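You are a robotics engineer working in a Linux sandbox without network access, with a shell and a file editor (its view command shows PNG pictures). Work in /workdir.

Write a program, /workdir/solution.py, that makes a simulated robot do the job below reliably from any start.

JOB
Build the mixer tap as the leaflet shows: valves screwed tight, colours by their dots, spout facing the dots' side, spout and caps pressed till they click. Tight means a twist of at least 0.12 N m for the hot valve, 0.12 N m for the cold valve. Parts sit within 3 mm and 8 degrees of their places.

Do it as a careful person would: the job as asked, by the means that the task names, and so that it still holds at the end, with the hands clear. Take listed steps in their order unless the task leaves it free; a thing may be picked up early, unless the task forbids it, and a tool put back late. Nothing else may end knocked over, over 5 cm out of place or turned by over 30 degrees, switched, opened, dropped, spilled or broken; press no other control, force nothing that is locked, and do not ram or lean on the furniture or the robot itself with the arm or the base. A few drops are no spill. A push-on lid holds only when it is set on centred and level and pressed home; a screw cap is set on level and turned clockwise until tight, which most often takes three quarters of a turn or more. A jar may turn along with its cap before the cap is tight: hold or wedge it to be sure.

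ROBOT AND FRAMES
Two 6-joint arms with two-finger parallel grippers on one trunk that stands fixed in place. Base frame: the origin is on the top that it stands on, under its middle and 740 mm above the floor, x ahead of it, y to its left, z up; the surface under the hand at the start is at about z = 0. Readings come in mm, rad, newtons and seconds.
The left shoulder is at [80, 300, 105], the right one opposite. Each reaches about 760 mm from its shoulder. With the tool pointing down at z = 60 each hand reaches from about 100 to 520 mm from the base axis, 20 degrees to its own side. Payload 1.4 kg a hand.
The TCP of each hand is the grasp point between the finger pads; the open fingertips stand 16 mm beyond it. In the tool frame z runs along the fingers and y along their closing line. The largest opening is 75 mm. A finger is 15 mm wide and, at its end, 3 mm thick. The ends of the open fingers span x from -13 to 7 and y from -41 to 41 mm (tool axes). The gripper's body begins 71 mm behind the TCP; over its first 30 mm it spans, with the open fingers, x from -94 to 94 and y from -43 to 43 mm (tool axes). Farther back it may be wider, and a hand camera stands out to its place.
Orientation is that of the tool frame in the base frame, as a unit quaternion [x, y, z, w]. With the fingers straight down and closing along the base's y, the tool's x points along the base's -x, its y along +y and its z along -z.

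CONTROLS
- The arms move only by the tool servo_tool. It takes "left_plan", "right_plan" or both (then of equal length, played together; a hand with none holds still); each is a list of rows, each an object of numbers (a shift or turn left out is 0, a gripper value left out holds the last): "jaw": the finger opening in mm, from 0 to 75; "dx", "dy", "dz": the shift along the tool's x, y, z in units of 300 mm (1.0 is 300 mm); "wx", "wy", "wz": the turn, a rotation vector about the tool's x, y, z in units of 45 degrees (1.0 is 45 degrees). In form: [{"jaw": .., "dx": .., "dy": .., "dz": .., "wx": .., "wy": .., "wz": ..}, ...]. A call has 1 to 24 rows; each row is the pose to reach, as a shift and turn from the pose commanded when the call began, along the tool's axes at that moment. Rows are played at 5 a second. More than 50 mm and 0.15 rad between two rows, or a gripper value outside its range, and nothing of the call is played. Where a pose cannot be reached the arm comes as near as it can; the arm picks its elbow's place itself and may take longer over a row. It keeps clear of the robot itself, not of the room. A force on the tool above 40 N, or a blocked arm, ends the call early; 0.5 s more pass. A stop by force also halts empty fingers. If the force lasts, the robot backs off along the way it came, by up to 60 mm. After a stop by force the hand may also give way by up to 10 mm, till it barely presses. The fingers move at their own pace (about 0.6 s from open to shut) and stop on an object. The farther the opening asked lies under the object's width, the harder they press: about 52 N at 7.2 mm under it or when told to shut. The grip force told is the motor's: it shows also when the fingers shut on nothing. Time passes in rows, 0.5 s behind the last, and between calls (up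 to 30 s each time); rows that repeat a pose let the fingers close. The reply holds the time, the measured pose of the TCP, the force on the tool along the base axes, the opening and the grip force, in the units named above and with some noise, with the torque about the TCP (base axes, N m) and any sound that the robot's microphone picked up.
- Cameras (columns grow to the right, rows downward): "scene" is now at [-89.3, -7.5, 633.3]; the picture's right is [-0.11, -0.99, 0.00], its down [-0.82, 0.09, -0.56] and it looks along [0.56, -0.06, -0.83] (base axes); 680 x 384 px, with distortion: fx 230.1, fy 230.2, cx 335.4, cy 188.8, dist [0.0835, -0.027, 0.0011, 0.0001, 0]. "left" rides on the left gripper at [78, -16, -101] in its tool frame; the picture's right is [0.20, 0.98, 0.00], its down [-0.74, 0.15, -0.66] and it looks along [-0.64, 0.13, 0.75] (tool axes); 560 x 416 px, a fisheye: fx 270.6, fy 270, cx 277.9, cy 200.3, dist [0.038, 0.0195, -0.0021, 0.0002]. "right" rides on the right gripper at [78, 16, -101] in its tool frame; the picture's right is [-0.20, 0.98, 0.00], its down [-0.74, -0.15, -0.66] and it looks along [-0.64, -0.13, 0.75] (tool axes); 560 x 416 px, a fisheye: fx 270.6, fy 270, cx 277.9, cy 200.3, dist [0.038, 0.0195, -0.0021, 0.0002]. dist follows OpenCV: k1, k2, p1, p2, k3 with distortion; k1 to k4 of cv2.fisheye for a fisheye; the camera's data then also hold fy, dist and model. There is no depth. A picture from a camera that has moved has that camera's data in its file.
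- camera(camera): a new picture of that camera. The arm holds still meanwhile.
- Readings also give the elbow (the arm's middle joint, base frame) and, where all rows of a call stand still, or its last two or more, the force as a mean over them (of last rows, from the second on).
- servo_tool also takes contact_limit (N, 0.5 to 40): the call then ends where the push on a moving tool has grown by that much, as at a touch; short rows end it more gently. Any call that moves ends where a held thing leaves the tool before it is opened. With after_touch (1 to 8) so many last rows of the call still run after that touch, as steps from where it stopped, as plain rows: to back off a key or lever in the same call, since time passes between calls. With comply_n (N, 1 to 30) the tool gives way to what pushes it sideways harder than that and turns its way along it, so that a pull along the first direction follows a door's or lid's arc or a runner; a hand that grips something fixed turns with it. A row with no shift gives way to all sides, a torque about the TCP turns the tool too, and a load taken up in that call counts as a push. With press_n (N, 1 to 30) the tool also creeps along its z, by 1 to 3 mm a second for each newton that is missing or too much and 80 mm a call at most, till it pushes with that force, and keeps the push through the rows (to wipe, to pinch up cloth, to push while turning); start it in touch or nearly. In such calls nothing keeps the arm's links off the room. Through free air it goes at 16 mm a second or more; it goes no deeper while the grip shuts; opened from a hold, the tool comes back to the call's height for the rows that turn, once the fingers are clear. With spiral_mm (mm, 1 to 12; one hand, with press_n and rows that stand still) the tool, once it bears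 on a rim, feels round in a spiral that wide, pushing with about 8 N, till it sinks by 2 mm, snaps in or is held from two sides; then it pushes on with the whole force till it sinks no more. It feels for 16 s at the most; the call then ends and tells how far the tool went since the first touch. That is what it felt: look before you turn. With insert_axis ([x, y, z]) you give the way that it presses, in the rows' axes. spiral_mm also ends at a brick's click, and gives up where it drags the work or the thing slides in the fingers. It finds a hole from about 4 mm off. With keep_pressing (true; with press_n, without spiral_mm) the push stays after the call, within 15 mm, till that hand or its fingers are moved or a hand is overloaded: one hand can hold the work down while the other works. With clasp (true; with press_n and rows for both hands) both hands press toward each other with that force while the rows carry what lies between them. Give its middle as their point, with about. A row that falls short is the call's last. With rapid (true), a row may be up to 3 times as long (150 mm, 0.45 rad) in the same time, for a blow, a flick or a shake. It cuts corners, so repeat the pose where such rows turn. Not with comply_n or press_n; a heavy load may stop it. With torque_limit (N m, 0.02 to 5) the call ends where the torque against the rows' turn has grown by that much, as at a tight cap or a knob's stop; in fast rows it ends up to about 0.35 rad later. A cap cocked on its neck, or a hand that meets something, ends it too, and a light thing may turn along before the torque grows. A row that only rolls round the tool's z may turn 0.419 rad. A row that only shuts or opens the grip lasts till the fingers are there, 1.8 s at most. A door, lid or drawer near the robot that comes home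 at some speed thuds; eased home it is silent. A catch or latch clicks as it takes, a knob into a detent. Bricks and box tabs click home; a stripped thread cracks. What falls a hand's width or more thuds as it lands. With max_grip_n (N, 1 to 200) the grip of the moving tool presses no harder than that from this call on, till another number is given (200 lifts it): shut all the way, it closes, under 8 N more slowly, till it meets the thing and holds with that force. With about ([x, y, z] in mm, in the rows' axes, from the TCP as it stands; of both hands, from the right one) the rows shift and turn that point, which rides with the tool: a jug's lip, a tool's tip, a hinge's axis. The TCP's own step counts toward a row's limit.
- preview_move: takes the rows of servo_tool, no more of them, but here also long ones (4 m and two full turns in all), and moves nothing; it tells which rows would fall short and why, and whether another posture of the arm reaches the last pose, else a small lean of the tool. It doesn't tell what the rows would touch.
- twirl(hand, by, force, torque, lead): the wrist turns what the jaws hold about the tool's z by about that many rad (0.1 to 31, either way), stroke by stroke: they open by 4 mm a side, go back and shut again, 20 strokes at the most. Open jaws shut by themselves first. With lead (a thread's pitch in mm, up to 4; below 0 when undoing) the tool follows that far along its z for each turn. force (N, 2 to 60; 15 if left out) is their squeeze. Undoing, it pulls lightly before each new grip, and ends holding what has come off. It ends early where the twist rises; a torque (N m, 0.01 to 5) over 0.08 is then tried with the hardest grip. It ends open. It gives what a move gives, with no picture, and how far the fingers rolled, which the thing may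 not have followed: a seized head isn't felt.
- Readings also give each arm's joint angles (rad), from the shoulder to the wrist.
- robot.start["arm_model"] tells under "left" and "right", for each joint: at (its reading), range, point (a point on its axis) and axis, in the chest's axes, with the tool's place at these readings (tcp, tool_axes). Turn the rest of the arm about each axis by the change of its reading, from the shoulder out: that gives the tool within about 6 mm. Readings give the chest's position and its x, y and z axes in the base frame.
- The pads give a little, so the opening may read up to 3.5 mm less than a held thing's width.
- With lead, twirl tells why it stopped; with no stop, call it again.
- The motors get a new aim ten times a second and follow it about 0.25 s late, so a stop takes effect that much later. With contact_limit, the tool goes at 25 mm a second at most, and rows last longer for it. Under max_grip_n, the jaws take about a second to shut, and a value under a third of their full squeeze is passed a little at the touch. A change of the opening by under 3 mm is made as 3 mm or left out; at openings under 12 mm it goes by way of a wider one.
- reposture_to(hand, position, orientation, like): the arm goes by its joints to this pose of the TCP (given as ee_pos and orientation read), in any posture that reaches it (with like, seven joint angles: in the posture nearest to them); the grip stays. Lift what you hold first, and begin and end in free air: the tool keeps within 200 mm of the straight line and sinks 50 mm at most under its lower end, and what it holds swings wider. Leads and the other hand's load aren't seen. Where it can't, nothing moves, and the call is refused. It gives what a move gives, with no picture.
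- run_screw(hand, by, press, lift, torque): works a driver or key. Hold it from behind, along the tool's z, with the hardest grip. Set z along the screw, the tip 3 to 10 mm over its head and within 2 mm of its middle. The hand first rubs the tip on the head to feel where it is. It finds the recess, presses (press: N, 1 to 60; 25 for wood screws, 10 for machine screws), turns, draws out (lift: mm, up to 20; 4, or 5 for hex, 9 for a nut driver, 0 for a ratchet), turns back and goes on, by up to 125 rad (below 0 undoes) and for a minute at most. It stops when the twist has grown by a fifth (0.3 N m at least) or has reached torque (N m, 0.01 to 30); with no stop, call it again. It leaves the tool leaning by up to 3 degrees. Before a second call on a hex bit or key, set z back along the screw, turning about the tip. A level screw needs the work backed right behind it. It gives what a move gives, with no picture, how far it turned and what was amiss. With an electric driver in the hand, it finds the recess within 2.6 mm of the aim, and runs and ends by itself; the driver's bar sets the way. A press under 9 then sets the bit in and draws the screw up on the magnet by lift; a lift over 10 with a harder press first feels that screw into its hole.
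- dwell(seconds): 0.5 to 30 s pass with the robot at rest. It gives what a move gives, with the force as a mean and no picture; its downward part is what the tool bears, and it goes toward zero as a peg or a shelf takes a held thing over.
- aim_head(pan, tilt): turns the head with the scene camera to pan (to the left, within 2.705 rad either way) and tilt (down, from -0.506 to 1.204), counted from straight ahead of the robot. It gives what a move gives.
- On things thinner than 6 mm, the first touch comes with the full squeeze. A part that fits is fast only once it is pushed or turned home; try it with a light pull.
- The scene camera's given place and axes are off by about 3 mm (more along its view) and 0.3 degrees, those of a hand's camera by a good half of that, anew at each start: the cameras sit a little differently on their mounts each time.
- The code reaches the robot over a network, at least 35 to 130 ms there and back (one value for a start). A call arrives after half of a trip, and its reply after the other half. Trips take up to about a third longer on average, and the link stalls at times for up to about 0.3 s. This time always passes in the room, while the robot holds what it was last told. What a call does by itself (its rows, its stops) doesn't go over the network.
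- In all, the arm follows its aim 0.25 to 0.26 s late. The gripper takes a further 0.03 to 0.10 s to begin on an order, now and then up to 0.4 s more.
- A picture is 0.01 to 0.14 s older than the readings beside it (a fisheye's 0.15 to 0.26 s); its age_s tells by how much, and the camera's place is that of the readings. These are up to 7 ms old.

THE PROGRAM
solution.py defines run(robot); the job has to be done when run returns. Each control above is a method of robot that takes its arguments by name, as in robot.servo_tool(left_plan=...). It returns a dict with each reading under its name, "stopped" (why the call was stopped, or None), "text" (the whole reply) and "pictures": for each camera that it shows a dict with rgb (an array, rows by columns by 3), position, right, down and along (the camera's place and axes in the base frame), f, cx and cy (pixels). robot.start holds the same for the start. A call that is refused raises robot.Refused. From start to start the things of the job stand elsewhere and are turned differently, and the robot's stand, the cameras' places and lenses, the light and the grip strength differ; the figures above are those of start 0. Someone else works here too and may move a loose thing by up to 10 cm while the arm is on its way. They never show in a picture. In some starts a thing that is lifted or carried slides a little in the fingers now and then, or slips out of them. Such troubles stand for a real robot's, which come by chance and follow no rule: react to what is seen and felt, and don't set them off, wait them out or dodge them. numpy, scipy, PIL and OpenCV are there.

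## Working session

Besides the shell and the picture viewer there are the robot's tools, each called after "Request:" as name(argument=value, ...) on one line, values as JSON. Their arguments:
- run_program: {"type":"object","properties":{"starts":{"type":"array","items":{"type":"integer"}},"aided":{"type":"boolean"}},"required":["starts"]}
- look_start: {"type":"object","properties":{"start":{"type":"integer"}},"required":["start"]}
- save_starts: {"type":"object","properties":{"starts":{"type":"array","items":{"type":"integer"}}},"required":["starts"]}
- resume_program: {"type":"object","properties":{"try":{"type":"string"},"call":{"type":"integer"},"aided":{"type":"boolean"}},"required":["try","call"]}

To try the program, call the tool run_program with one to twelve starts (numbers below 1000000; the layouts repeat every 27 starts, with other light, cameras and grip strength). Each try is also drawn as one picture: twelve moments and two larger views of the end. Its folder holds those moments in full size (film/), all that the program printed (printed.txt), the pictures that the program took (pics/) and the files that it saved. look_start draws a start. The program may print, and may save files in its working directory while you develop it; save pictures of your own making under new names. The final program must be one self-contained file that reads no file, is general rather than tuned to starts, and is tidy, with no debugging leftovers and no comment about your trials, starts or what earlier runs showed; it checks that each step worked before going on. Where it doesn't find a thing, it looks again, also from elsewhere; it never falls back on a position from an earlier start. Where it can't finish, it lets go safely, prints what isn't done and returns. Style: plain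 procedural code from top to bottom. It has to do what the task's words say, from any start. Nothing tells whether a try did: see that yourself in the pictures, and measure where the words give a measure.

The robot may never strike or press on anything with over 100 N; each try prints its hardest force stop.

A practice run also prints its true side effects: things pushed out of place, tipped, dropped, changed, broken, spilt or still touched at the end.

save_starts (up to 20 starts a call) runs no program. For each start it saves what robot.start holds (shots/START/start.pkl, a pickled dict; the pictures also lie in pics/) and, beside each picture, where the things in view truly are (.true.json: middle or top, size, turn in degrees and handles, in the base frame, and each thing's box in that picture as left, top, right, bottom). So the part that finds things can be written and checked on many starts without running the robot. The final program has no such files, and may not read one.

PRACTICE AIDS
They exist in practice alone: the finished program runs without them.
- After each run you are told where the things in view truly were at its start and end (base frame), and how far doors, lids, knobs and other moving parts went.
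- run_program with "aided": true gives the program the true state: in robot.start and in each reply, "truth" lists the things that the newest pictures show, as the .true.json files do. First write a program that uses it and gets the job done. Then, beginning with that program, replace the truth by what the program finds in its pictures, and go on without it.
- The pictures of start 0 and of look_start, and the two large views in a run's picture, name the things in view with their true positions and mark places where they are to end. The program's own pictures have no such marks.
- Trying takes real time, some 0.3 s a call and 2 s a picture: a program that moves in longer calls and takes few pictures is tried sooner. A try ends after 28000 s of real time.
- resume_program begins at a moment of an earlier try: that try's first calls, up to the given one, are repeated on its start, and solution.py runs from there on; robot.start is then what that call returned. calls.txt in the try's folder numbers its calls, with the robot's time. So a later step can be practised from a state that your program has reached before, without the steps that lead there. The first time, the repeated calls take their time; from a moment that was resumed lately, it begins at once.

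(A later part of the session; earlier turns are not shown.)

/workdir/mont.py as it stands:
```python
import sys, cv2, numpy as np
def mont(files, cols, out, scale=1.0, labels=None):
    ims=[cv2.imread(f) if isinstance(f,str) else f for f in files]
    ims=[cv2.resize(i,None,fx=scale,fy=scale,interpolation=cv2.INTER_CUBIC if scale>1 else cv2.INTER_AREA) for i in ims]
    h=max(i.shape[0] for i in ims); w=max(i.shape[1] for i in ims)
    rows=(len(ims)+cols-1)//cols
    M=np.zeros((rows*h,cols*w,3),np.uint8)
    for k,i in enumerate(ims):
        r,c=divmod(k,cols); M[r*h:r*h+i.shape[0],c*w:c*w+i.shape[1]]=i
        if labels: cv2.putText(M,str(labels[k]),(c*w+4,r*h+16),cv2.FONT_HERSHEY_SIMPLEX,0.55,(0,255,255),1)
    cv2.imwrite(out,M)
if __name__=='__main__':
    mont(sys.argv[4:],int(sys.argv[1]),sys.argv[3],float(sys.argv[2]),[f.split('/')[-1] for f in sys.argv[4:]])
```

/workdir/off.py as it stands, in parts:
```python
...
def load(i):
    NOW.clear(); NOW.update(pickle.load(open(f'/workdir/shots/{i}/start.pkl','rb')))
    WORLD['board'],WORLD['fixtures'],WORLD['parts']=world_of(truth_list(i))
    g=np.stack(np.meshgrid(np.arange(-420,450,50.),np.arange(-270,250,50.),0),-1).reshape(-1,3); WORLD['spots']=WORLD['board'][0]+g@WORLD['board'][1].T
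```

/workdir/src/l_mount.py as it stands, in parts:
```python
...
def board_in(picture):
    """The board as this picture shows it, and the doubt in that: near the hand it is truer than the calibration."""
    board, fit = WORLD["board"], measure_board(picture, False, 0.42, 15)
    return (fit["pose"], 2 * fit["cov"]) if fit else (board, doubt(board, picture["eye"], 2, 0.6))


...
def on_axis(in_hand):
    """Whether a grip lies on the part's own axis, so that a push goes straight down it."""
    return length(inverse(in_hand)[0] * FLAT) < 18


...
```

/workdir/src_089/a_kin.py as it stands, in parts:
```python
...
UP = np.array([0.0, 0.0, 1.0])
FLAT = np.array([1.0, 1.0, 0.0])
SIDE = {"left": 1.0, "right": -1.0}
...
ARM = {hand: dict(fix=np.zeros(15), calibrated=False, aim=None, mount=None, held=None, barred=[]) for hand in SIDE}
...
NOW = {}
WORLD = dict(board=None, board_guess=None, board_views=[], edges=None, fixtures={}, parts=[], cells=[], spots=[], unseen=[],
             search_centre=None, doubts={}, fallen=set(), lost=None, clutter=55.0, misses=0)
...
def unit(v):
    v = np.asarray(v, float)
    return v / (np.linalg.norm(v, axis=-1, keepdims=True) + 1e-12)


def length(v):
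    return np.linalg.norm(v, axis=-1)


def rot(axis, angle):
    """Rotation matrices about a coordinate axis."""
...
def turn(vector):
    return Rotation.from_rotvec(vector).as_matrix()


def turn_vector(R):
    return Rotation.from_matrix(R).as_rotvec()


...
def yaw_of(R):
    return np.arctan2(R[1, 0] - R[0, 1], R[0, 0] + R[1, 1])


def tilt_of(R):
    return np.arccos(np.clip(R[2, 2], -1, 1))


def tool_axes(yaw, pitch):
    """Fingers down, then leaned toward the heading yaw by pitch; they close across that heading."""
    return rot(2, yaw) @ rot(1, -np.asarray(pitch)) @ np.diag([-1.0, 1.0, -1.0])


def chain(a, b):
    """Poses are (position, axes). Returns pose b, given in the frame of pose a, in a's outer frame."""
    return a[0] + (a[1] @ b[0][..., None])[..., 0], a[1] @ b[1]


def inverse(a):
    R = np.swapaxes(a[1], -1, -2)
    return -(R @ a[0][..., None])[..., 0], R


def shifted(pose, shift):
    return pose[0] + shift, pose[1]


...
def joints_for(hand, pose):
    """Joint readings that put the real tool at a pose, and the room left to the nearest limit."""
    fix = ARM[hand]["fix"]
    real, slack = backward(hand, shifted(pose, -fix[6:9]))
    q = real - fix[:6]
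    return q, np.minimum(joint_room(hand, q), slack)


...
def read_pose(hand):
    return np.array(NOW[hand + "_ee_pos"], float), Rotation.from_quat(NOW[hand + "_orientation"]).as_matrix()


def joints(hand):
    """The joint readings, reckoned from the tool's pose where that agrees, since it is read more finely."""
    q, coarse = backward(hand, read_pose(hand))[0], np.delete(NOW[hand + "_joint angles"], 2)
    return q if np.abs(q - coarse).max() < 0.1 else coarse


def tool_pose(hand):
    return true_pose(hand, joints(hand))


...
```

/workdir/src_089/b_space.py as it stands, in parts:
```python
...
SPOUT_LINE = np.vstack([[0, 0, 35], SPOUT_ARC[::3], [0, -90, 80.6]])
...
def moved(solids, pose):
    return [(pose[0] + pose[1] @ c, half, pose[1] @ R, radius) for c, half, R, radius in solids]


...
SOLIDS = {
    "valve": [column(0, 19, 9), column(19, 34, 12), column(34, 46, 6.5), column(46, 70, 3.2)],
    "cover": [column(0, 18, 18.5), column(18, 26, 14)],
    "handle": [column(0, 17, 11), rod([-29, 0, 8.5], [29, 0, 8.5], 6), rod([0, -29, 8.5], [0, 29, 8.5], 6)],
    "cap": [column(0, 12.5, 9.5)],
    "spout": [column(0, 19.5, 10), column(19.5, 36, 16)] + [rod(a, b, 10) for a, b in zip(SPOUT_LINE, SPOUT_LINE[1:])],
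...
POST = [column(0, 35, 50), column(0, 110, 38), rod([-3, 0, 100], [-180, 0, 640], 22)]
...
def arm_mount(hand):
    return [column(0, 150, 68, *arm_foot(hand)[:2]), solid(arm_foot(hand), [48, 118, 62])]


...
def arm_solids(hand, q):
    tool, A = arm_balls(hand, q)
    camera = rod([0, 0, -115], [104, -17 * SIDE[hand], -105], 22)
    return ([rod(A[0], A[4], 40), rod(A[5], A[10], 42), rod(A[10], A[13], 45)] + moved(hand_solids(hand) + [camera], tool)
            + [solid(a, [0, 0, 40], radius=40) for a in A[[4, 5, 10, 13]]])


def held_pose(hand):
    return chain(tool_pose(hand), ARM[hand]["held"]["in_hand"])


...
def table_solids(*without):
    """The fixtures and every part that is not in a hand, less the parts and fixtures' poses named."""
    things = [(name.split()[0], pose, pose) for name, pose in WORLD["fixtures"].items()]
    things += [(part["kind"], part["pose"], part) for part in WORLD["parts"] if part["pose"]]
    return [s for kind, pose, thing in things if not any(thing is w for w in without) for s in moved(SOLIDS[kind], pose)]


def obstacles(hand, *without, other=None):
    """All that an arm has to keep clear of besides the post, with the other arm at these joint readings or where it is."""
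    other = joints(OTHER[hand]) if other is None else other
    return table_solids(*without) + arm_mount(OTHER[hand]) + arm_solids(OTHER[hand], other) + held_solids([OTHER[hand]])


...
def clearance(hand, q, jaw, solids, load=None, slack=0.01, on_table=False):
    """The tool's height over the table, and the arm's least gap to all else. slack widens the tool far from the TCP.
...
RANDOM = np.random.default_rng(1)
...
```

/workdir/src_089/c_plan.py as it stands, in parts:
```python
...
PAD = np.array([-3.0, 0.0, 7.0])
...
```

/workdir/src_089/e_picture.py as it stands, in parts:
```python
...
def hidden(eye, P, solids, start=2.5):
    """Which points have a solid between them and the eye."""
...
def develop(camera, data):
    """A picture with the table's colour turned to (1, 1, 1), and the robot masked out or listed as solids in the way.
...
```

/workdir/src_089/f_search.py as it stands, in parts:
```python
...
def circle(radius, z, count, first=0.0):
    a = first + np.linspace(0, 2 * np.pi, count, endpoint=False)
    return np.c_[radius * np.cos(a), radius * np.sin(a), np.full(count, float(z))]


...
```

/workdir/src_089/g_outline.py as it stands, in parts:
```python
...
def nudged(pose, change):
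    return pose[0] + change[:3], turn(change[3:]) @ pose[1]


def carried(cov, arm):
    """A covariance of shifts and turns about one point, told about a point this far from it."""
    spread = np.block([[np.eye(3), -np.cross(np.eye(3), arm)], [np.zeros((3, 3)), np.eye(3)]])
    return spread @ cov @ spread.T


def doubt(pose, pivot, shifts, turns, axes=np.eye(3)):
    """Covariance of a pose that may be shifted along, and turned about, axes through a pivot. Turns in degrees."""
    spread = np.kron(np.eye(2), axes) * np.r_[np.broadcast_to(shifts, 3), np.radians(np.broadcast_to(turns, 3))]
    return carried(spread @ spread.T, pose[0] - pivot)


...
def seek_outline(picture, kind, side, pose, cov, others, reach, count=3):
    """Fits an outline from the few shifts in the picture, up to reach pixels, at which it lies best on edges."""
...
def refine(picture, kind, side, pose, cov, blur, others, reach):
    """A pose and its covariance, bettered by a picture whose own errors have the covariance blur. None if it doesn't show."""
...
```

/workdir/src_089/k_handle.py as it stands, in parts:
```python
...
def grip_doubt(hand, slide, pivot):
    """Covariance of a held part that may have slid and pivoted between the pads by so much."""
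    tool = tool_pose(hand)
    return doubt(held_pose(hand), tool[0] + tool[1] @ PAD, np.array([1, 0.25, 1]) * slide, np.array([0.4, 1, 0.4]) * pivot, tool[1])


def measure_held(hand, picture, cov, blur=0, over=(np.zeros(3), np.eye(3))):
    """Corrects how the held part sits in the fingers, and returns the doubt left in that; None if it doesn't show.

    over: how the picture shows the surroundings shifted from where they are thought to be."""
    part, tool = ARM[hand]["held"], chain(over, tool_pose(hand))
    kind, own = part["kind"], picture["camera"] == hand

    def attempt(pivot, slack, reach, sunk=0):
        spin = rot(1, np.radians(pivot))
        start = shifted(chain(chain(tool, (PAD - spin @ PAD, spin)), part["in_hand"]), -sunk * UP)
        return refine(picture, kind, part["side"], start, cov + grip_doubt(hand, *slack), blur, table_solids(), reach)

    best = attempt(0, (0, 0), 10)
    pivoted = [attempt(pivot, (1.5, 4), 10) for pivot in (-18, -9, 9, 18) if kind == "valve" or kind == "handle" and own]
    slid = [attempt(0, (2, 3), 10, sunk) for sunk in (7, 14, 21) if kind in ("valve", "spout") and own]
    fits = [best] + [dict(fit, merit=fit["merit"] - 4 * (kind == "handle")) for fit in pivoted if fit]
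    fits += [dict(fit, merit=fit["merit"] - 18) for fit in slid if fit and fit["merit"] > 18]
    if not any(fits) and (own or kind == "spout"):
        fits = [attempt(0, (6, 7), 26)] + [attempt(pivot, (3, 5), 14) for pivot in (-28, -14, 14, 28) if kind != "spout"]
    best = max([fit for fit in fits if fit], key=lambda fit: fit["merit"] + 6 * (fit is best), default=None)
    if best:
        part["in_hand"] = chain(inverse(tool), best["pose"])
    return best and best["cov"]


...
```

```bash
cd /workdir; cat > w1.py <<'E'
from off import *
def shots(r):
    out=[]
    with open('runs/%s/shots.pkl'%r,'rb') as f:
        while True:
            try: out.append(pickle.load(f))
            except EOFError: return out
def setup(s):
    NOW.clear(); NOW.update(s['now']); ARM.update(s['arm']); WORLD.update(s['world'])
def pic_of(s):
    d=dict(s['data']); d['rgb']=cv2.imdecode(d.pop('jpg'),1); return develop(s['camera'],d)
if __name__=='__main__':
    S=shots('080_start181'); s=[x for x in S if x['call']==687][0]; setup(s)
    import solution
    for name in ['671','687','715']:
        d=json.load(open('runs/089_start235/pics/%s_left.json'%name)); d['rgb']=cv2.imread('runs/089_start235/pics/%s_left.png'%name)[...,::-1].copy()
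        keep=place_camera; import off; off.place_camera=lambda p:None
        ARM['right']['held']=None
        pic=develop('left',d); pic['solids']=[]
        board=WORLD['board']; others=table_solids(board)
        fits=[seek_outline(pic,'board',None,nudged(board,np.r_[RANDOM.normal(0,6,3),RANDOM.normal(0,.03,3)]),doubt(board,pic['eye'],10,3.5),others,40) for k in range(8)]
        fit=max(fits,key=lambda f:f['support']); print(name,'board',fit['share'],fit['support'],fit['pose'][0],chain(inverse(fit['pose']),(pic['eye'],np.eye(3)))[0])
        b=fit['pose']; z={'671':70,'687':45,'715':43}[name]
        seat=chain(b,(np.array([0,0,z]),np.eye(3))); oth=table_solids(board)
        res=[]
        for a in np.radians(np.arange(-20,21,4)):
            f=seek_outline(pic,'spout',None,(seat[0],rot(2,a)@seat[1]),doubt(seat,seat[0],[3,3,4] if name=='671' else [.6,.6,2],[2,2,5]),moved(SOLIDS['board'],b),8)
            l=chain(inverse(b),f['pose']); res.append((round(f['merit'],1),round(f['share'],2),l[0],np.degrees(turn_vector(l[1])),np.degrees(np.sqrt(np.diag(f['cov'])[3:])) if 'cov' in f else 0))
        for r in sorted(res,key=lambda r:-r[0])[:4]: print('   ',r)
E
python3 w1.py; python3 mont.py 2 1.6 /tmp/m235.png runs/089_start235/pics/{671_left,687_left,686_right,702_right}.png
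```

```text
671 board 0.6689638008933778 116.39970135544775 [256.54 267.84   3.35] [-129.   -119.55  243.23]
    (np.float64(46.0), np.float64(0.61), array([ 5.2 , -0.89, 67.4 ]), array([  0.34,  -1.66, -10.23]), array([0.22, 0.16, 0.33]))
    (np.float64(41.3), np.float64(0.62), array([ 5.01, -1.29, 68.02]), array([-0.08, -2.37, 11.95]), array([0.59, 0.47, 3.99]))
    (np.float64(40.9), np.float64(0.61), array([ 4.92, -1.28, 68.12]), array([ 0.4 , -2.39,  0.24]), array([0.51, 0.45, 1.81]))
    (np.float64(40.5), np.float64(0.6), array([ 5.11, -1.11, 67.87]), array([ 0.45, -2.2 , -3.62]), array([0.51, 0.47, 1.85]))
687 board 0.644989888674931 112.228240629438 [256.55 267.75   3.5 ] [-129.37 -119.87  242.58]
    (np.float64(42.4), np.float64(0.61), array([ 0.08,  0.46, 45.78]), array([  1.2 ,  -0.45, -12.18]), array([0.21, 0.19, 0.29]))
    (np.float64(39.3), np.float64(0.59), array([ 0.13,  0.44, 45.75]), array([ 1.16, -0.58, -9.94]), array([0.23, 0.21, 0.34]))
    (np.float64(38.7), np.float64(0.6), array([ 0.35,  0.57, 45.41]), array([ 1.15, -0.7 , -9.62]), array([0.26, 0.25, 0.36]))
    (np.float64(32.7), np.float64(0.59), array([ 0.01,  0.22, 45.06]), array([-0.11,  0.47, 11.36]), array([0.59, 0.46, 1.35]))
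715 board 0.6248210364984276 115.59189175220911 [253.49 249.31  -1.5 ] [ 77.77 -61.7  242.98]
    (np.float64(39.6), np.float64(0.67), array([-0.  ,  0.09, 42.51]), array([  0.52,   1.22, -10.76]), array([0.32, 0.26, 1.28]))
    (np.float64(39.2), np.float64(0.66), array([-0.2 ,  0.31, 41.93]), array([  0.53,   1.37, -14.61]), array([0.33, 0.25, 1.42]))
    (np.float64(36.5), np.float64(0.64), array([-0.15,  0.23, 42.37]), array([  0.69,   1.64, -15.65]), array([0.36, 0.29, 1.42]))
    (np.float64(34.3), np.float64(0.62), array([ 0.11,  0.01, 42.98]), array([  0.51,   1.28, -15.69]), array([0.37, 0.3 , 1.98]))
```

View /tmp/m235.png

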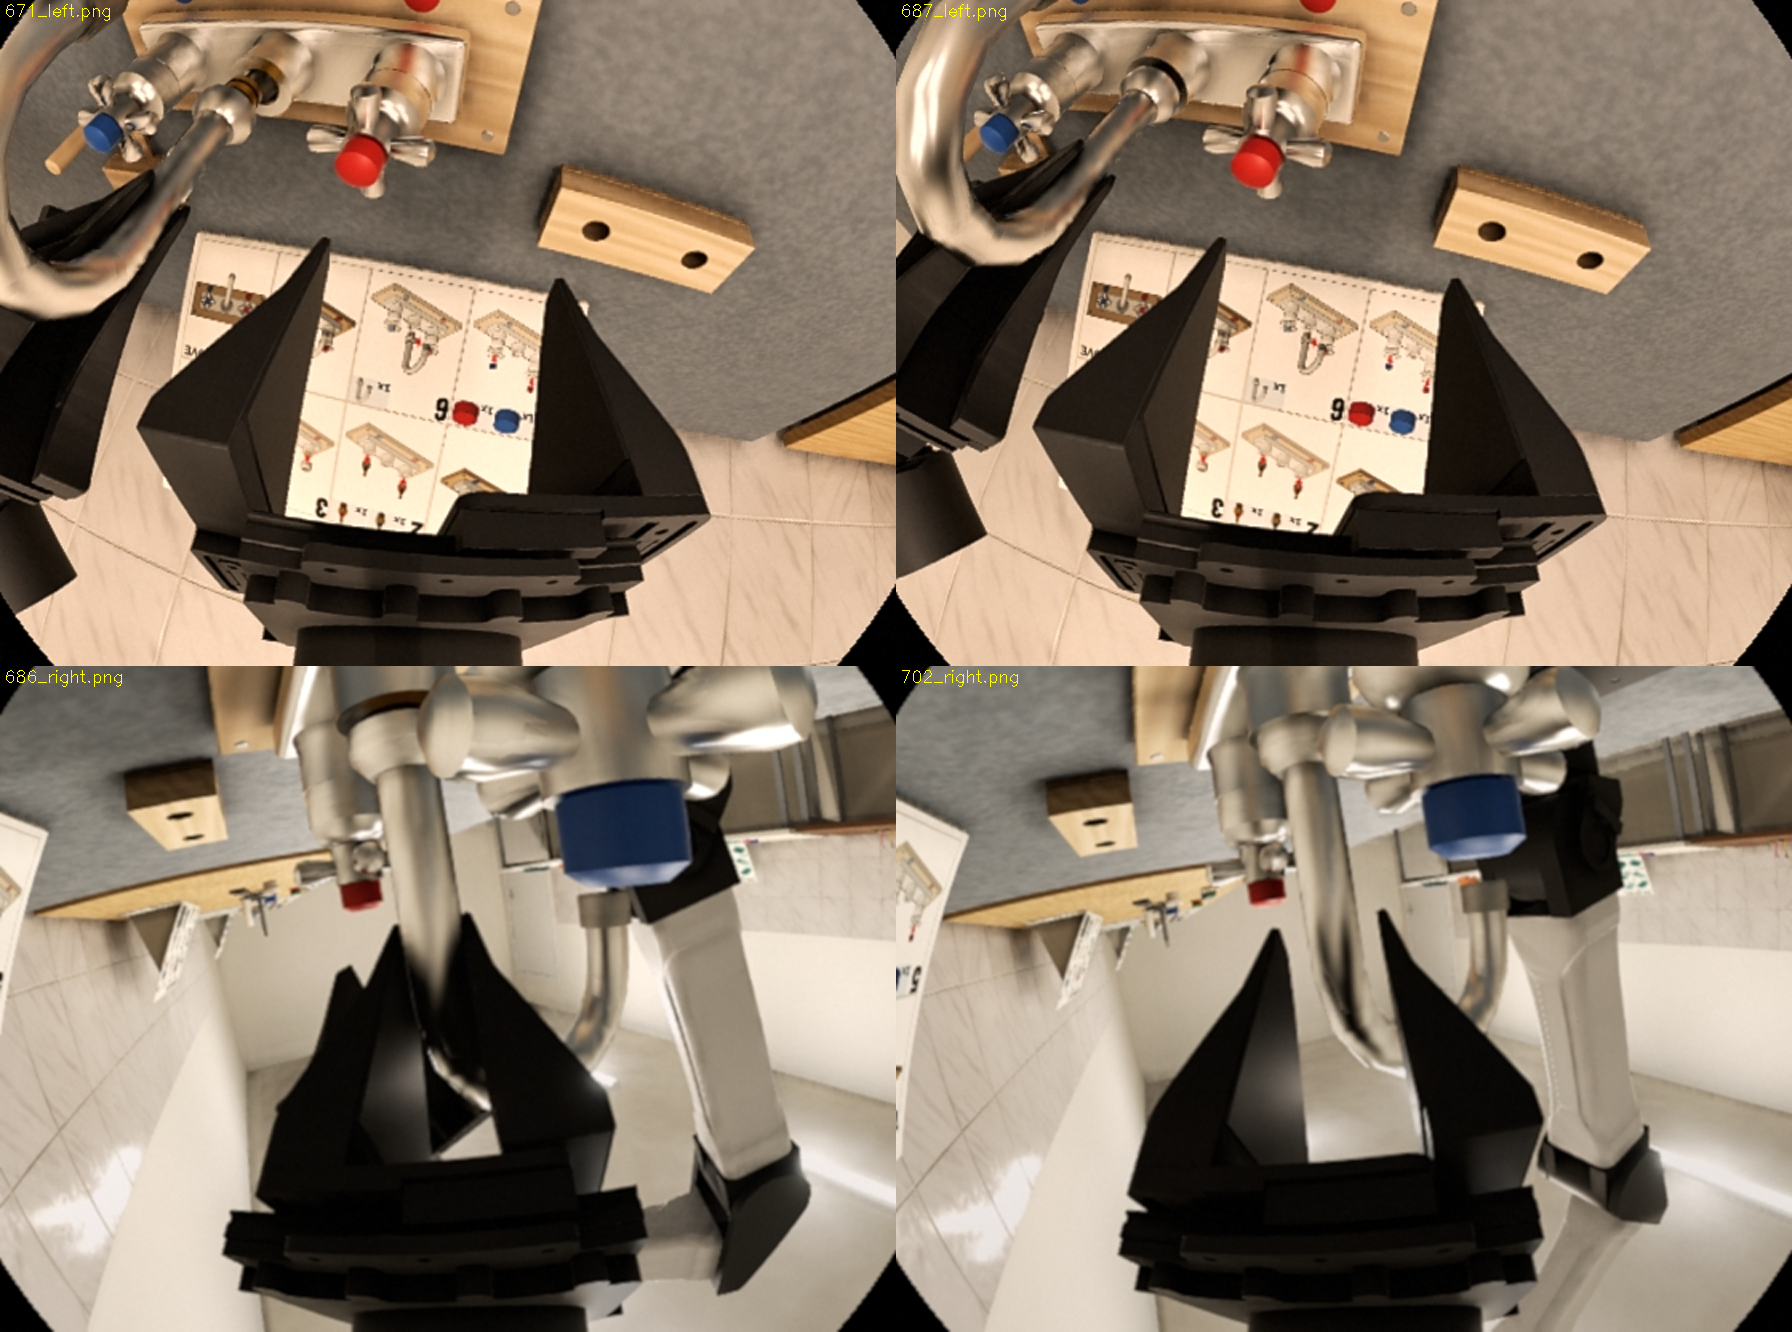

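```bash
cd /workdir; cat > w2.py <<'E'
from w1 import *
import off
def vo(hand, target, near, far, spread, lowest=0.3, openness=10,count=12000):
    axes = turn(RANDOM.normal(0, spread, (count, 3)) * FLAT) @ tool_axes(RANDOM.uniform(-np.pi, np.pi, count), 0)
    sight = RANDOM.uniform([-0.52, -0.45, 1], [-0.22, 0.45, 1], (count, 3))
    distance = RANDOM.uniform(near, far, count)
    eye = target - distance[:, None] * (axes @ unit(sight)[..., None])[..., 0]
    q, room = joints_for(hand, (eye - axes @ ARM[hand]["mount"][0], axes))
    good = np.nonzero((room > 0.04) & (eye[:, 2] > lowest * distance))[0]
    n0=len(good)
    gaps = clearance(hand, q[good], 75, obstacles(hand), slack=0.02)
    good = good[(gaps > [14 + WORLD["clutter"], 14]).all(1)]
    blocking = obstacles(hand) + POST + arm_mount(hand)[:1]
    spots = target + np.vstack([circle(10, 0, 6), np.zeros(3)])
    shown = np.mean([~hidden(eye[good], np.tile(spot, (len(good), 1)), blocking, 6) for spot in spots], 0)
    return q[good], eye[good], shown, n0
for r,c in(('080_start181',687),('081_start185',623)):
    S=shots(r); s=[x for x in S if x['call']==c][0]; setup(s)
    for h in SIDE:
        if ARM[h]['held']: ARM[h]['held']=[p for p in WORLD['parts'] if p['pose'] is None][0]
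    b=WORLD['board']; foot=b[0]+43*UP; outlet=foot+b[1]@SPOUT_LINE[-2]
    lowered=moved(arm_solids('right', joints('right')), (-30 * UP, np.eye(3)))
    for spread,count in((.55,12000),(1.0,12000),(1.0,60000)):
        for near,far in((140,300),(300,600)):
            t=time.time(); q,eye,shown,n0=vo('left',outlet,near,far,spread,count=count)
            ok=clearance('left',q,75,lowered)[:,1]>14 if len(q) else np.zeros(0,bool)
            e=(eye[ok]-b[0])@b[1]; flat=length(e*FLAT); il=length(np.cross(unit(outlet-eye[ok]),b[1][:,0]))
            print(r,spread,count,near,far,n0,len(q),ok.sum(),'flat>200',(flat>200).sum(),'>150',(flat>150).sum(),'%.1fs'%(time.time()-t))
            for k in np.argsort(-(flat>200).astype(float)-il-shown[ok])[:4]: print('      ',e[k].round(),'%.2f %.2f'%(il[k],shown[ok][k]))
E
python3 w2.py
```

```text
080_start181 0.55 12000 140 300 17 0 0 flat>200 0 >150 0 0.0s
080_start181 0.55 12000 300 600 0 0 0 flat>200 0 >150 0 0.0s
080_start181 1.0 12000 140 300 40 0 0 flat>200 0 >150 0 0.0s
080_start181 1.0 12000 300 600 0 0 0 flat>200 0 >150 0 0.0s
080_start181 1.0 60000 140 300 176 0 0 flat>200 0 >150 0 0.1s
080_start181 1.0 60000 300 600 0 0 0 flat>200 0 >150 0 0.0s
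081_start185 0.55 12000 140 300 19 2 2 flat>200 1 >150 2 0.0s
       [ -42. -219.  247.] 0.97 0.57
       [  23. -198.  250.] 0.99 0.43
081_start185 0.55 12000 300 600 0 0 0 flat>200 0 >150 0 0.0s
081_start185 1.0 12000 140 300 50 0 0 flat>200 0 >150 0 0.0s
081_start185 1.0 12000 300 600 0 0 0 flat>200 0 >150 0 0.0s
081_start185 1.0 60000 140 300 247 0 0 flat>200 0 >150 0 0.1s
081_start185 1.0 60000 300 600 0 0 0 flat>200 0 >150 0 0.0s
```

```bash
cd /workdir; nproc; free -g | head -2; ls -d runs/*/ | wc -l; cat > w3.py <<'E'
from w1 import *
from multiprocessing import Pool
def grab(r):
    try: S=shots(r)
    except Exception as e: return []
    out=[]
    for s in S:
        h=[h for h in SIDE if s['arm'][h]['held'] and s['arm'][h]['held']['kind']=='spout']
        if h and s['camera'] in SIDE and s['now'].get('truth') is not None and ('feed' in s['tag'] or 'pick_up' in s['tag'] or 'press_home' in s['tag']):
            s['run']=r; s['hand']=h[0]; out.append(s)
    return out
if __name__=='__main__':
    runs=[f.split('/')[1] for f in sorted(glob.glob('runs/0[678]*/shots.pkl'))]
    print(len(runs),runs[0],runs[-1])
    with Pool(4) as p: A=sum(p.map(grab,runs[-110:]),[])
    pickle.dump(A,open('/tmp/spout_shots.pkl','wb')); print(len(A),len({s['run'] for s in A}))
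    import collections; print(collections.Counter((s['tag'],s['camera']==s['hand']) for s in A))
E
time python3 w3.py
```

```text
2
               total        used        free      shared  buff/cache   available
Mem:               3           0           3           0           0           3
369
111 060_start78 088_start230
1628 99
Counter({('mount/put_in_place/feed', True): 502, ('mount/put_in_place/feed', False): 432, ('mount/put_in_place/press_home', False): 430, ('mount/pick_up', True): 99, ('mount/put_in_place/press_home/face_front', False): 98, ('mount/mount/put_in_place/feed', True): 18, ('mount/mount/put_in_place/feed', False): 17, ('feed', True): 16, ('feed', False): 11, ('mount/mount/pick_up', True): 4, ('pick_up', True): 1})
real	0m11.214s
user	0m7.719s
sys	0m4.158s
```

```bash
cd /workdir; cp -r src src_new; python3 - <<'E'
import pickle,os
A=pickle.load(open('/tmp/spout_shots.pkl','rb')); os.makedirs('/tmp/sps',exist_ok=True)
for r in {s['run'] for s in A}: pickle.dump([s for s in A if s['run']==r],open('/tmp/sps/%s.pkl'%r,'wb'))
print(A[0]['now']['truth'][:2])
E
rm /tmp/spout_shots.pkl
python3 - <<'E'
import re
p='/workdir/src/k_handle.py'; s=open(p).read()
old=s[s.index('    def attempt(pivot, slack, reach, sunk=0):'):s.index('    if not any(fits) and (own or kind == "spout"):')]
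new='''    def attempt(pivot, slack, reach, sunk=0, twist=0):
        spin = rot(1, np.radians(pivot))
        foot, axes = shifted(chain(chain(tool, (PAD - spin @ PAD, spin)), part["in_hand"]), -sunk * UP)
        start = foot, axes @ rot(2, np.radians(twist))
        looser = grip_doubt(hand, *slack) + doubt(start, foot, 0, [0, 0, 3 * (twist != 0)], axes)
        return refine(picture, kind, part["side"], start, cov + looser, blur, table_solids(), reach)

    best = attempt(0, (0, 0), 10)
    pivoted = [attempt(pivot, (1.5, 4), 10) for pivot in (-18, -9, 9, 18) if kind == "valve" or kind == "handle" and own]
    slid = [attempt(0, (2, 3), 10, sunk) for sunk in (7, 14, 21) if kind in ("valve", "spout") and own]
    twisted = [attempt(0, (0, 0), 10, 0, twist) for twist in (-20, -15, -10, -5, 5, 10, 15, 20) if kind == "spout"]
    fits = [best] + [dict(fit, merit=fit["merit"] - 4 * (kind == "handle")) for fit in pivoted + twisted if fit]
    fits += [dict(fit, merit=fit["merit"] - 18) for fit in slid if fit and fit["merit"] > 18]
'''
open(p,'w').write(s.replace(old,new))
E
cat > w4.py <<'E'
from w1 import *
import copy
from multiprocessing import Pool
def one(r):
    S=pickle.load(open(r,'rb')); out=[]; seen=set()
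    for s in S:
        key=(s['tag'].split('/')[-1],s['camera']==s['hand'])
        if key in seen or key[0] not in('pick_up','feed'): continue
        T=[t for t in s['now']['truth'] if t['name']=='spout']
        if not T or T[0]['tilt']>20: continue
        seen.add(key); h=s['hand']; errs=[]
        setup(s); pic=pic_of(s); g=ARM[h]['held']['in_hand']
        for tw in (0,-11,11):
            ARM[h]['held']['in_hand']=g[0],g[1]@rot(2,np.radians(tw))
            before=(np.degrees(yaw_of(held_pose(h)[1]))-T[0]['yaw']+180)%360-180
            cov=grip_doubt(h,2.5,3)
            if key[0]=='feed': res=observe_pic(h,pic,cov)
            else: res=measure_held(h,pic,cov)
            errs.append((np.degrees(yaw_of(held_pose(h)[1]))-T[0]['yaw']+180)%360-180 if res is not None else np.nan)
        out.append((s['run'],s['call'],key,on_axis(g),errs))
    return out
def observe_pic(hand,picture,cov):
    seen, blur = board_in(picture)
    return measure_held(hand, picture, cov, carried(blur, held_pose(hand)[0] - seen[0]), chain(seen, inverse(WORLD['board'])))
if __name__=='__main__':
    with Pool(2) as p: A=sum(p.map(one,sorted(glob.glob('/tmp/sps/*.pkl'))),[])
    pickle.dump(A,open(sys.argv[1],'wb'))
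    for key in sorted({a[2] for a in A}):
        E=np.array([a[4] for a in A if a[2]==key]); print(key,len(E))
        for j in range(3):
            e=np.abs(E[:,j]); print('   ',j,'nan',np.isnan(e).sum(),'med %.1f'%np.nanmedian(e),'>3:',(e>3).sum(),'>6:',(e>6).sum())
E
time SRC=src_089 python3 w4.py /tmp/old.pkl; time python3 w4.py /tmp/new.pkl
```

```text
[{'name': 'valve cover', 'centre': [250.0, 335.0, 75.0], 'size': [37.0, 37.0, 26.0], 'yaw': 116.0, 'tilt': 0, 'foot_top_z': [62.0, 88.0]}, {'name': 'cross handle', 'centre': [250.0, 335.0, 97.0], 'size': [58.0, 58.0, 17.0], 'yaw': 89.0, 'tilt': 1, 'foot_top_z': [88.0, 106.0]}]
('feed', False) 98
    0 nan 2 med 0.5 >3: 1 >6: 0
    1 nan 9 med 10.9 >3: 89 >6: 89
    2 nan 7 med 11.1 >3: 91 >6: 91
('feed', True) 98
    0 nan 0 med 0.3 >3: 1 >6: 0
    1 nan 3 med 10.6 >3: 95 >6: 95
    2 nan 0 med 10.5 >3: 98 >6: 97
('pick_up', True) 98
    0 nan 0 med 0.4 >3: 1 >6: 0
    1 nan 1 med 10.7 >3: 97 >6: 97
    2 nan 1 med 10.6 >3: 97 >6: 97
Still running in the background as job /tmp/bash_jobs.1000/1e8aa0645107 (pid 29153).
real	5m20.208s
user	9m57.136s
sys	0m0.703s
```

```bash
cd /workdir; kill -- -$(cat /tmp/bash_jobs.1000/1e8aa0645107/pid); export OMP_NUM_THREADS=1 OPENBLAS_NUM_THREADS=1; sed -i "s|sorted(glob.glob('/tmp/sps/\*.pkl')))|sorted(glob.glob('/tmp/sps/*.pkl'))[::-int(sys.argv[2])],1)|; s|^import copy|cv2.setNumThreads(1)|" w4.py; time timeout 200 python3 w4.py /tmp/new.pkl 5
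```

```text
('feed', False) 19
    0 nan 1 med 0.4 >3: 0 >6: 0
    1 nan 1 med 0.5 >3: 3 >6: 2
    2 nan 0 med 0.5 >3: 3 >6: 3
('feed', True) 19
    0 nan 0 med 0.4 >3: 0 >6: 0
    1 nan 0 med 0.4 >3: 0 >6: 0
    2 nan 0 med 0.4 >3: 0 >6: 0
('pick_up', True) 19
    0 nan 0 med 0.5 >3: 1 >6: 1
    1 nan 0 med 0.5 >3: 2 >6: 2
    2 nan 0 med 0.4 >3: 1 >6: 1
real	2m44.089s
user	5m16.656s
sys	0m0.201s
```

```bash
cd /workdir; export OMP_NUM_THREADS=1 OPENBLAS_NUM_THREADS=1; python3 - <<'E'
import pickle,numpy as np
np.set_printoptions(precision=1,suppress=True)
for a in pickle.load(open('/tmp/new.pkl','rb')):
    if not np.all(np.abs(a[4])<2.2): print(a[:4],np.array(a[4]))
print('old')
for a in pickle.load(open('/tmp/old.pkl','rb')):
    if not abs(a[4][0])<2.2: print(a[:4],np.array(a[4]))
E
cat > w5.py <<'E'
from w1 import *
import off
S=pickle.load(open('/tmp/sps/080_start181.pkl','rb'))
_refine=refine
def rf(*a):
    f=_refine(*a); 
    if f: print('      m%.1f sh%.2f y%.1f t%.1f'%(f['merit'],f['share'],np.degrees(yaw_of(WORLD['board'][1].T@f['pose'][1])),np.degrees(tilt_of(f['pose'][1]))),end='')
    return f
off.refine=rf
for c,name in((660,'663'),(664,'668'),(686,'686'),(660,None),(664,None),(686,None)):
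    s=[x for x in S if x['call']==c][0]; setup(s); h=s['hand']; g=ARM[h]['held']['in_hand']
    d=dict(s['data']); d['rgb']=cv2.imdecode(d.pop('jpg'),1)
    if name:
        j=json.load(open('runs/089_start235/pics/%s_right.json'%name)); d.update({k:j[k] for k in('f','fy','cx','cy','dist')}); d['rgb']=cv2.imread('runs/089_start235/pics/%s_right.png'%name)[...,::-1].copy()
    pic=develop('right',d); r=measure_held(h,pic,grip_doubt(h,2.5,3)); print()
    print(c,name,r is not None,np.degrees(yaw_of(WORLD['board'][1].T@held_pose(h)[1]))); ARM[h]['held']['in_hand']=g
E
python3 w5.py
```

```text
('081_start196', 631, ('feed', False), np.True_) [-0.5 -1.5 12.2]
('081_start186', 663, ('feed', False), np.True_) [nan nan 0.5]
('078_start171', 671, ('pick_up', True), np.True_) [  0.9 -10.   -7. ]
('077_start153', 855, ('feed', False), np.True_) [-0.1  0.1 31.1]
('076_start156', 782, ('feed', False), np.True_) [1.2 4.3 2.1]
('075_start147', 684, ('feed', False), np.True_) [ -0.2 -11.2  10.8]
('064_start109', 715, ('pick_up', True), np.True_) [-14.5 -11.2  -1.4]
('064_start109', 722, ('feed', False), np.True_) [  0.7 -10.8   1.4]
old
('074_start129', 776, ('feed', False), np.True_) [nan nan nan]
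('076_start154', 687, ('pick_up', True), np.True_) [ -4.8 -13.8   nan]
('076_start154', 693, ('feed', True), np.True_) [ -5.1 -17.    5.3]
('076_start154', 697, ('feed', False), np.True_) [ -4.4 -15.4   6.6]
('081_start186', 663, ('feed', False), np.True_) [nan nan nan]

660 663 False -0.88268024551019
      m4.4 sh0.39 y-19.8 t0.9      m3.6 sh0.39 y-19.1 t0.7      m-1.5 sh0.38 y-18.7 t0.8
664 668 True -19.81367807703795

686 686 False -0.2245728759209597
      m51.7 sh0.62 y-1.4 t0.5      m10.8 sh0.42 y0.5 t0.6      m24.1 sh0.46 y-20.8 t0.4      m28.3 sh0.49 y-16.1 t0.7      m24.7 sh0.47 y-8.9 t1.2      m45.5 sh0.59 y-2.4 t0.4      m47.4 sh0.60 y-0.7 t0.9      m30.1 sh0.52 y11.5 t0.4      m35.4 sh0.56 y13.1 t0.7      m32.4 sh0.55 y20.5 t0.4
660 None True -1.3569676538564965
      m22.6 sh0.56 y0.3 t2.1      m19.9 sh0.55 y0.7 t1.4      m16.4 sh0.54 y-2.0 t2.8      m22.8 sh0.57 y-0.8 t2.7      m19.7 sh0.54 y1.1 t1.5      m14.6 sh0.51 y3.7 t2.0      m2.3 sh0.38 y14.7 t0.9
664 None True 0.3216365652752832
      m13.3 sh0.55 y-0.1 t1.9      m11.6 sh0.54 y-0.0 t1.4      m12.6 sh0.56 y-1.2 t2.2      m11.8 sh0.53 y2.0 t1.1      m9.8 sh0.54 y3.4 t0.9
686 None True -0.08471713710503999
```

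```bash
cd /workdir; cat > w6.py <<'E'
from w1 import *
from mont import mont
S=pickle.load(open('/tmp/sps/080_start181.pkl','rb')); ims=[]; L=[]
for c,name in((660,'663'),(664,'668'),(686,'686')):
    s=[x for x in S if x['call']==c][0]; ims.append(cv2.imdecode(s['data']['jpg'],1)[...,::-1].copy()); L.append('181 %d'%c)
for name in('663','668','686'): ims.append(cv2.imread('runs/089_start235/pics/%s_right.png'%name)); L.append('235 '+name)
S=pickle.load(open('/tmp/sps/064_start109.pkl','rb'))
for s in [s for s in S if s['camera']==s['hand']][:2]: ims.append(cv2.imdecode(s['data']['jpg'],1)[...,::-1].copy()); L.append('109 %d'%s['call'])
S=pickle.load(open('/tmp/sps/078_start171.pkl','rb'))
for s in [s for s in S if s['camera']==s['hand']][:1]: ims.append(cv2.imdecode(s['data']['jpg'],1)[...,::-1].copy()); L.append('171 %d'%s['call'])
mont(ims,3,'/tmp/m.png',1.1,L)
E
python3 w6.py
```

```text
(no output)
```

View /tmp/m.png

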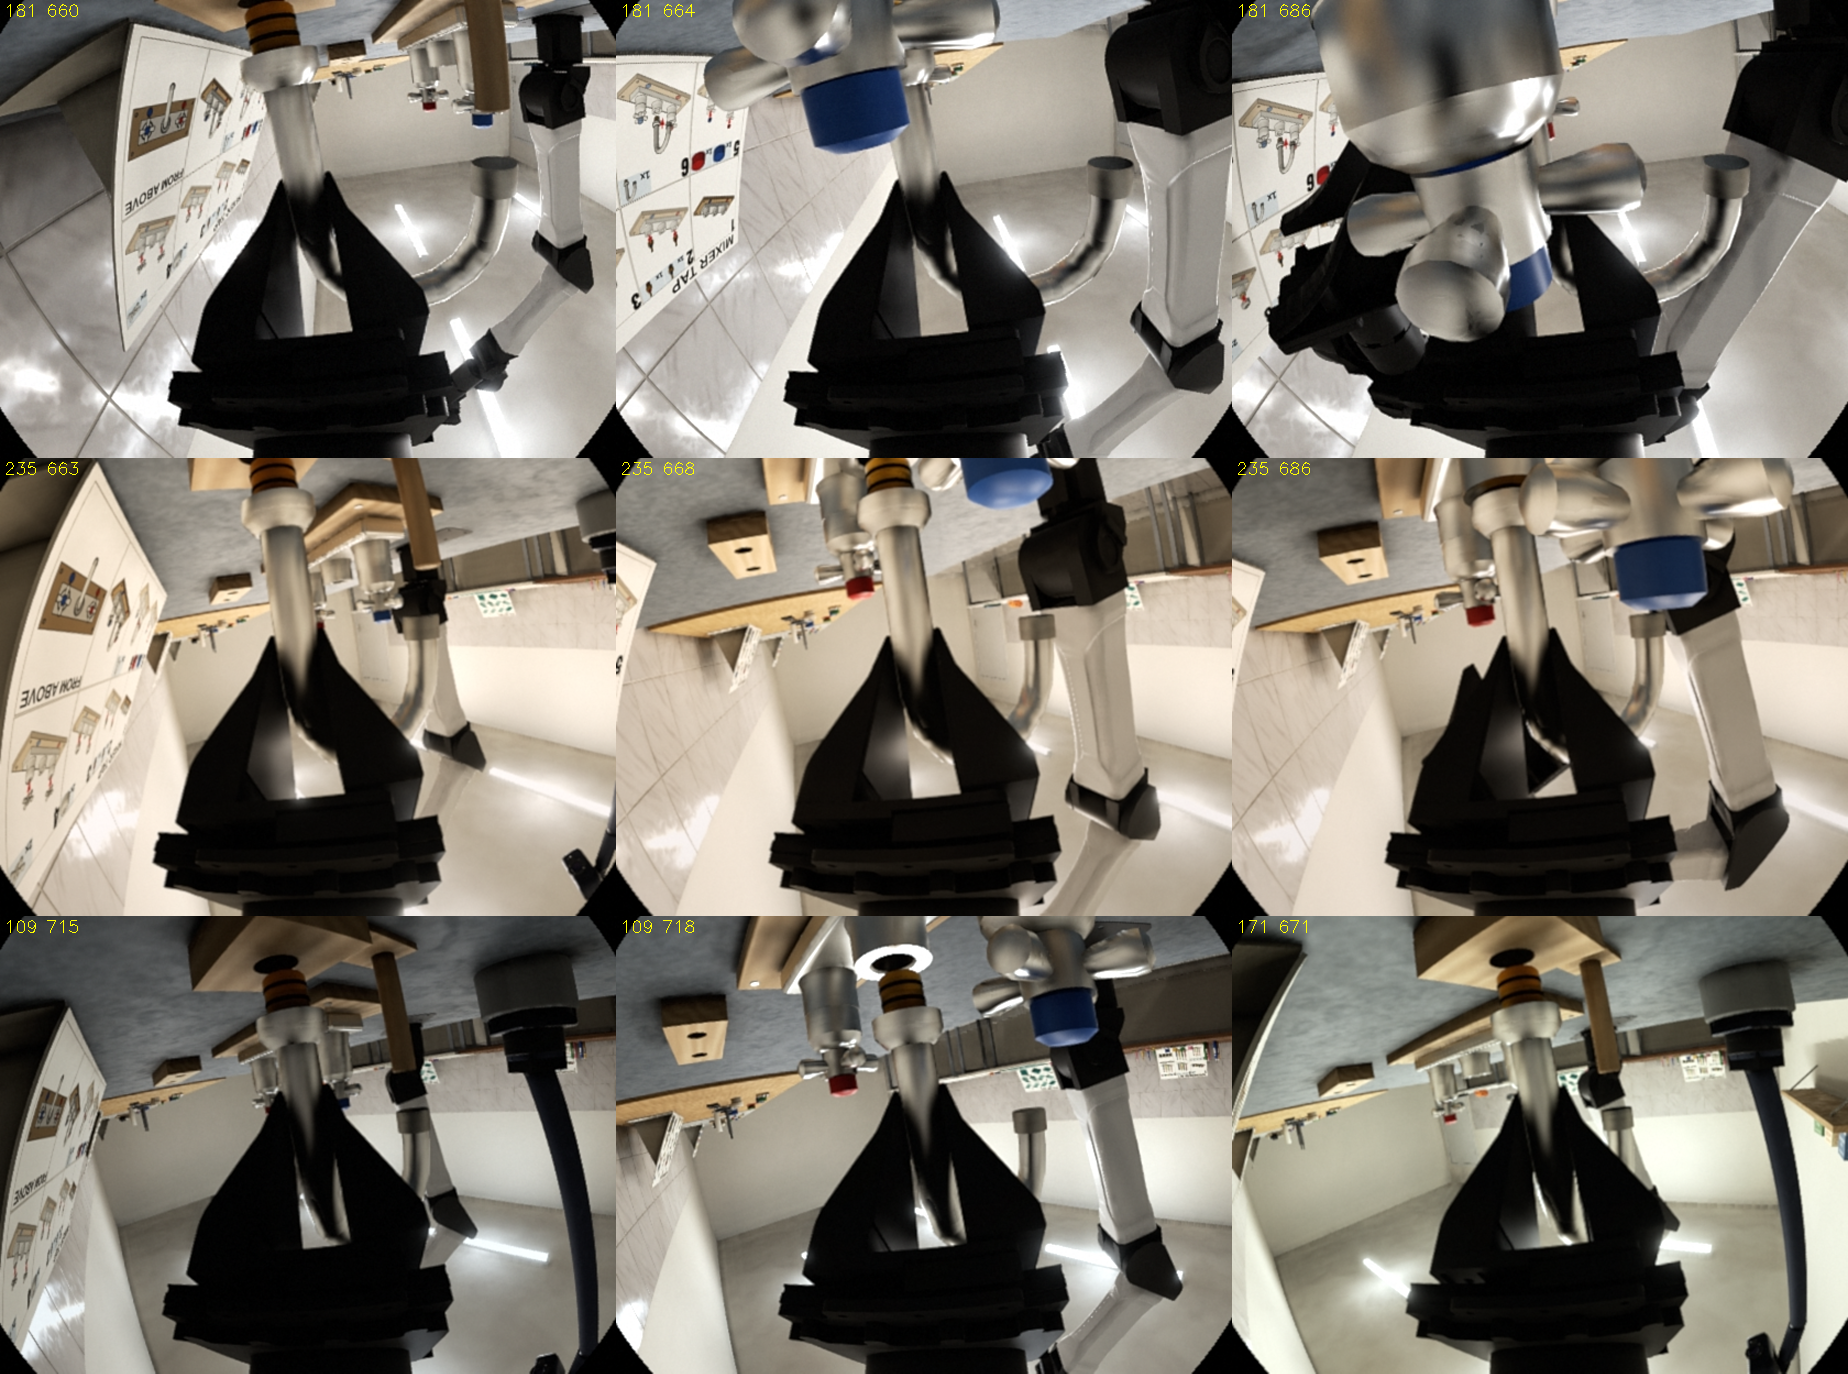

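```bash
cd /workdir; export OMP_NUM_THREADS=1 OPENBLAS_NUM_THREADS=1; cat > w7.py <<'E'
from w1 import *
import off
def ax(j): return np.array([j['right'],j['down'],j['along']]).T
J={n:json.load(open('runs/089_start235/pics/%s_right.json'%n)) for n in('652','663','667','668','686','702')}
for n,j in J.items(): print(n,j['position'],np.degrees(turn_vector(turn(turn_vector(ax(j)@ax(J['652']).T)))))
S=pickle.load(open('/tmp/sps/080_start181.pkl','rb'))
for s in S:
    if s['camera']=='right': print(s['call'],s['data']['position'],np.degrees(turn_vector(turn(turn_vector(ax(s['data'])@ax(S[0]['data']).T)))))
s=S[0]; setup(s); h='right'; g=ARM[h]['held']['gripped']
for name in('663','668'):
    j=J[name]; d=dict(s['data']); d.pop('jpg'); d.update({k:j[k] for k in('f','fy','cx','cy','dist')}); d['rgb']=cv2.imread('runs/089_start235/pics/%s_right.png'%name)[...,::-1].copy()
    pic=develop('right',d); res=[]
    for tw in range(-48,-10,3):
        ARM[h]['held']['in_hand']=g[0],g[1]@rot(2,np.radians(tw)); p=held_pose(h)
        f=seek_outline(pic,'spout',None,p,grip_doubt(h,3,3)+doubt(p,pic['eye'],1,1)+doubt(p,p[0],0,[0,0,3]),[],12)
        l=chain(inverse(chain(tool_pose(h),g)),f['pose']); res.append((round(f['merit'],1),round(f['share'],2),l[0],np.degrees(turn_vector(l[1]))))
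    print(name)
    for r in sorted(res,key=lambda r:-r[0]): print('  ',*r)
E
python3 w7.py
```

```text
652 [479.0, -87.2, 107.1] [-0.  0. -0.]
663 [453.2, -49.2, 115.7] [-0.27  1.07  0.78]
667 [298.8, 153.3, 153.5] [1.58 3.07 1.62]
668 [298.8, 153.3, 153.5] [1.58 3.07 1.62]
686 [301.5, 157.7, 127.0] [3.79 3.1  3.21]
702 [312.3, 137.6, 134.9] [1.88 2.13 2.69]
660 [381.7 -60.   79.2] [ 0. -0.  0.]
663 [231.6 141.3 126.3] [0.75 2.22 1.85]
664 [231.6 141.3 126.3] [0.75 2.22 1.85]
671 [229.7 146.5 118.7] [2.99 2.71 0.62]
686 [229.6 148.9  94.6] [3.35 2.35 0.47]
663
   -12.9 0.29 [ 0.22 -0.7  -6.41] [  0.05  -1.58 -16.37]
   -16.6 0.28 [-0.47 -0.5  -6.23] [  0.47  -0.52 -17.21]
   -19.3 0.27 [-2.62 -0.71  3.73] [ -0.52   1.66 -35.73]
   -20.0 0.27 [-2.17 -0.68  3.79] [ -0.3    1.57 -36.02]
   -20.3 0.26 [-2.37 -0.45 -0.09] [ -0.15   0.96 -47.27]
   -20.7 0.25 [-0.   -2.57 -4.43] [ -0.49  -1.28 -18.  ]
   -20.9 0.25 [-0.94 -0.55 -6.35] [  0.03  -0.46 -12.96]
   -21.4 0.25 [-1.34 -0.52 -0.23] [ -0.09   0.52 -45.45]
   -22.1 0.25 [-2.93 -0.27 -6.25] [  0.15   1.03 -34.11]
   -25.6 0.24 [-3.88 -0.49 -6.05] [ -0.64   2.03 -29.08]
   -25.7 0.23 [ 0.24 -0.52 -6.39] [  0.48  -1.   -42.21]
   -26.7 0.23 [-2.03 -0.66  3.84] [ -0.14   1.39 -21.33]
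   -28.3 0.22 [-5.55 -0.47 -5.83] [ -0.43   2.54 -29.24]
668
   -13.2 0.3 [-4.74  0.5   3.34] [ -2.11   3.62 -39.21]
   -14.3 0.29 [-5.54  0.64  3.15] [ -2.     3.98 -37.95]
   -15.6 0.28 [-3.04 -0.74 -6.2 ] [ -2.25   0.64 -31.59]
   -17.9 0.27 [-4.44  0.4   3.22] [ -1.47   2.34 -18.57]
   -18.1 0.27 [-3.67 -0.56 -4.73] [ -2.11   1.68 -12.67]
   -18.2 0.27 [-1.72 -0.83 -6.11] [ -2.1    0.02 -32.01]
   -18.3 0.27 [ 3.17 -0.77 -0.52] [ -1.17  -2.69 -46.01]
   -19.4 0.26 [-0.21 -0.32 -0.08] [ -0.88  -1.72 -46.67]
   -19.9 0.26 [-1.06 -0.51  0.2 ] [ -2.11   0.88 -26.67]
   -20.3 0.27 [-1.81  0.27  3.89] [ -2.08   1.98 -37.79]
   -21.2 0.25 [-2.32  0.43 -0.38] [ -0.68   2.2  -20.24]
   -23.1 0.24 [0.67 2.79 0.42] [ -0.06   0.82 -18.73]
   -23.9 0.25 [-4.64 -0.59  3.02] [  0.41   1.7  -21.54]
```

```bash
cd /workdir; export OMP_NUM_THREADS=1 OPENBLAS_NUM_THREADS=1; cat > w8.py <<'E'
from w1 import *
import off
def ax(j): return np.array([j['right'],j['down'],j['along']]).T
J={n:json.load(open('runs/089_start235/pics/%s_right.json'%n)) for n in('652','663','667','668','686','702')}
S=pickle.load(open('/tmp/sps/080_start181.pkl','rb'))
s=S[0]; setup(s); h='right'; M=ARM[h]['mount']
print('tool axes 235',(ax(J['663'])@M[1].T).round(2)); print('181',read_pose(h)[1].round(2),tool_pose(h)[1].round(2))
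g=ARM[h]['held']['gripped']; print(inverse(g))
def inhand(yaw,lean,z):
    axes=tool_axes(np.radians(yaw),np.radians(lean)); return inverse((z*UP-axes@PAD,axes))
best=min((length(turn_vector(inhand(y,l,85)[1]@g[1].T)),y,l) for y in range(-180,180,15) for l in(-90,-75,-60,60,75,90)); print(best); _,y0,l0=best
_refine=refine
def rf(*a):
    f=_refine(*a); 
    if f: print('      m%.1f sh%.2f y%.1f t%.1f'%(f['merit'],f['share'],np.degrees(yaw_of(B.T@f['pose'][1])),np.degrees(tilt_of(B.T@f['pose'][1]))),end='')
    return f
off.refine=rf
for name in('663','668','686'):
    j=J[name]; d=dict(s['data']); d.pop('jpg'); d.update({k:j[k] for k in('f','fy','cx','cy','dist')}); d['rgb']=cv2.imread('runs/089_start235/pics/%s_right.png'%name)[...,::-1].copy()
    pic=develop('right',d)
    for dy in(30,):
        ARM[h]['held']['in_hand']=inhand(y0+dy,np.sign(l0)*60,85); B=held_pose(h)[1]
        r=measure_held(h,pic,grip_doubt(h,2,3)); print(); print(name,dy,r is not None,np.degrees(turn_vector(B.T@held_pose(h)[1])))
E
python3 w8.py
```

```text
tool axes 235 [[ 0.34 -0.86 -0.39]
 [-0.36 -0.5   0.79]
 [-0.87 -0.13 -0.48]]
181 [[ 0.11 -0.99  0.02]
 [-0.21 -0.01  0.98]
 [-0.97 -0.11 -0.21]] [[-0.   -1.    0.02]
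 [-0.27  0.02  0.96]
 [-0.96 -0.   -0.27]]
(array([ 7.54,  0.  , 83.91]), array([[ 0.26,  0.  , -0.97],
       [ 0.  , -1.  , -0.  ],
       [-0.97,  0.  , -0.26]]))
(np.float64(2.968069618355359e-17), -180, 75)
      m12.3 sh0.41 y-10.3 t1.9      m6.0 sh0.38 y-5.6 t2.8
663 30 True [  1.64  -0.97 -10.27]
      m6.0 sh0.38 y-10.7 t3.2      m6.1 sh0.39 y-10.3 t2.8
668 30 True [  1.59  -2.28 -10.29]

686 30 False [0. 0. 0.]
```

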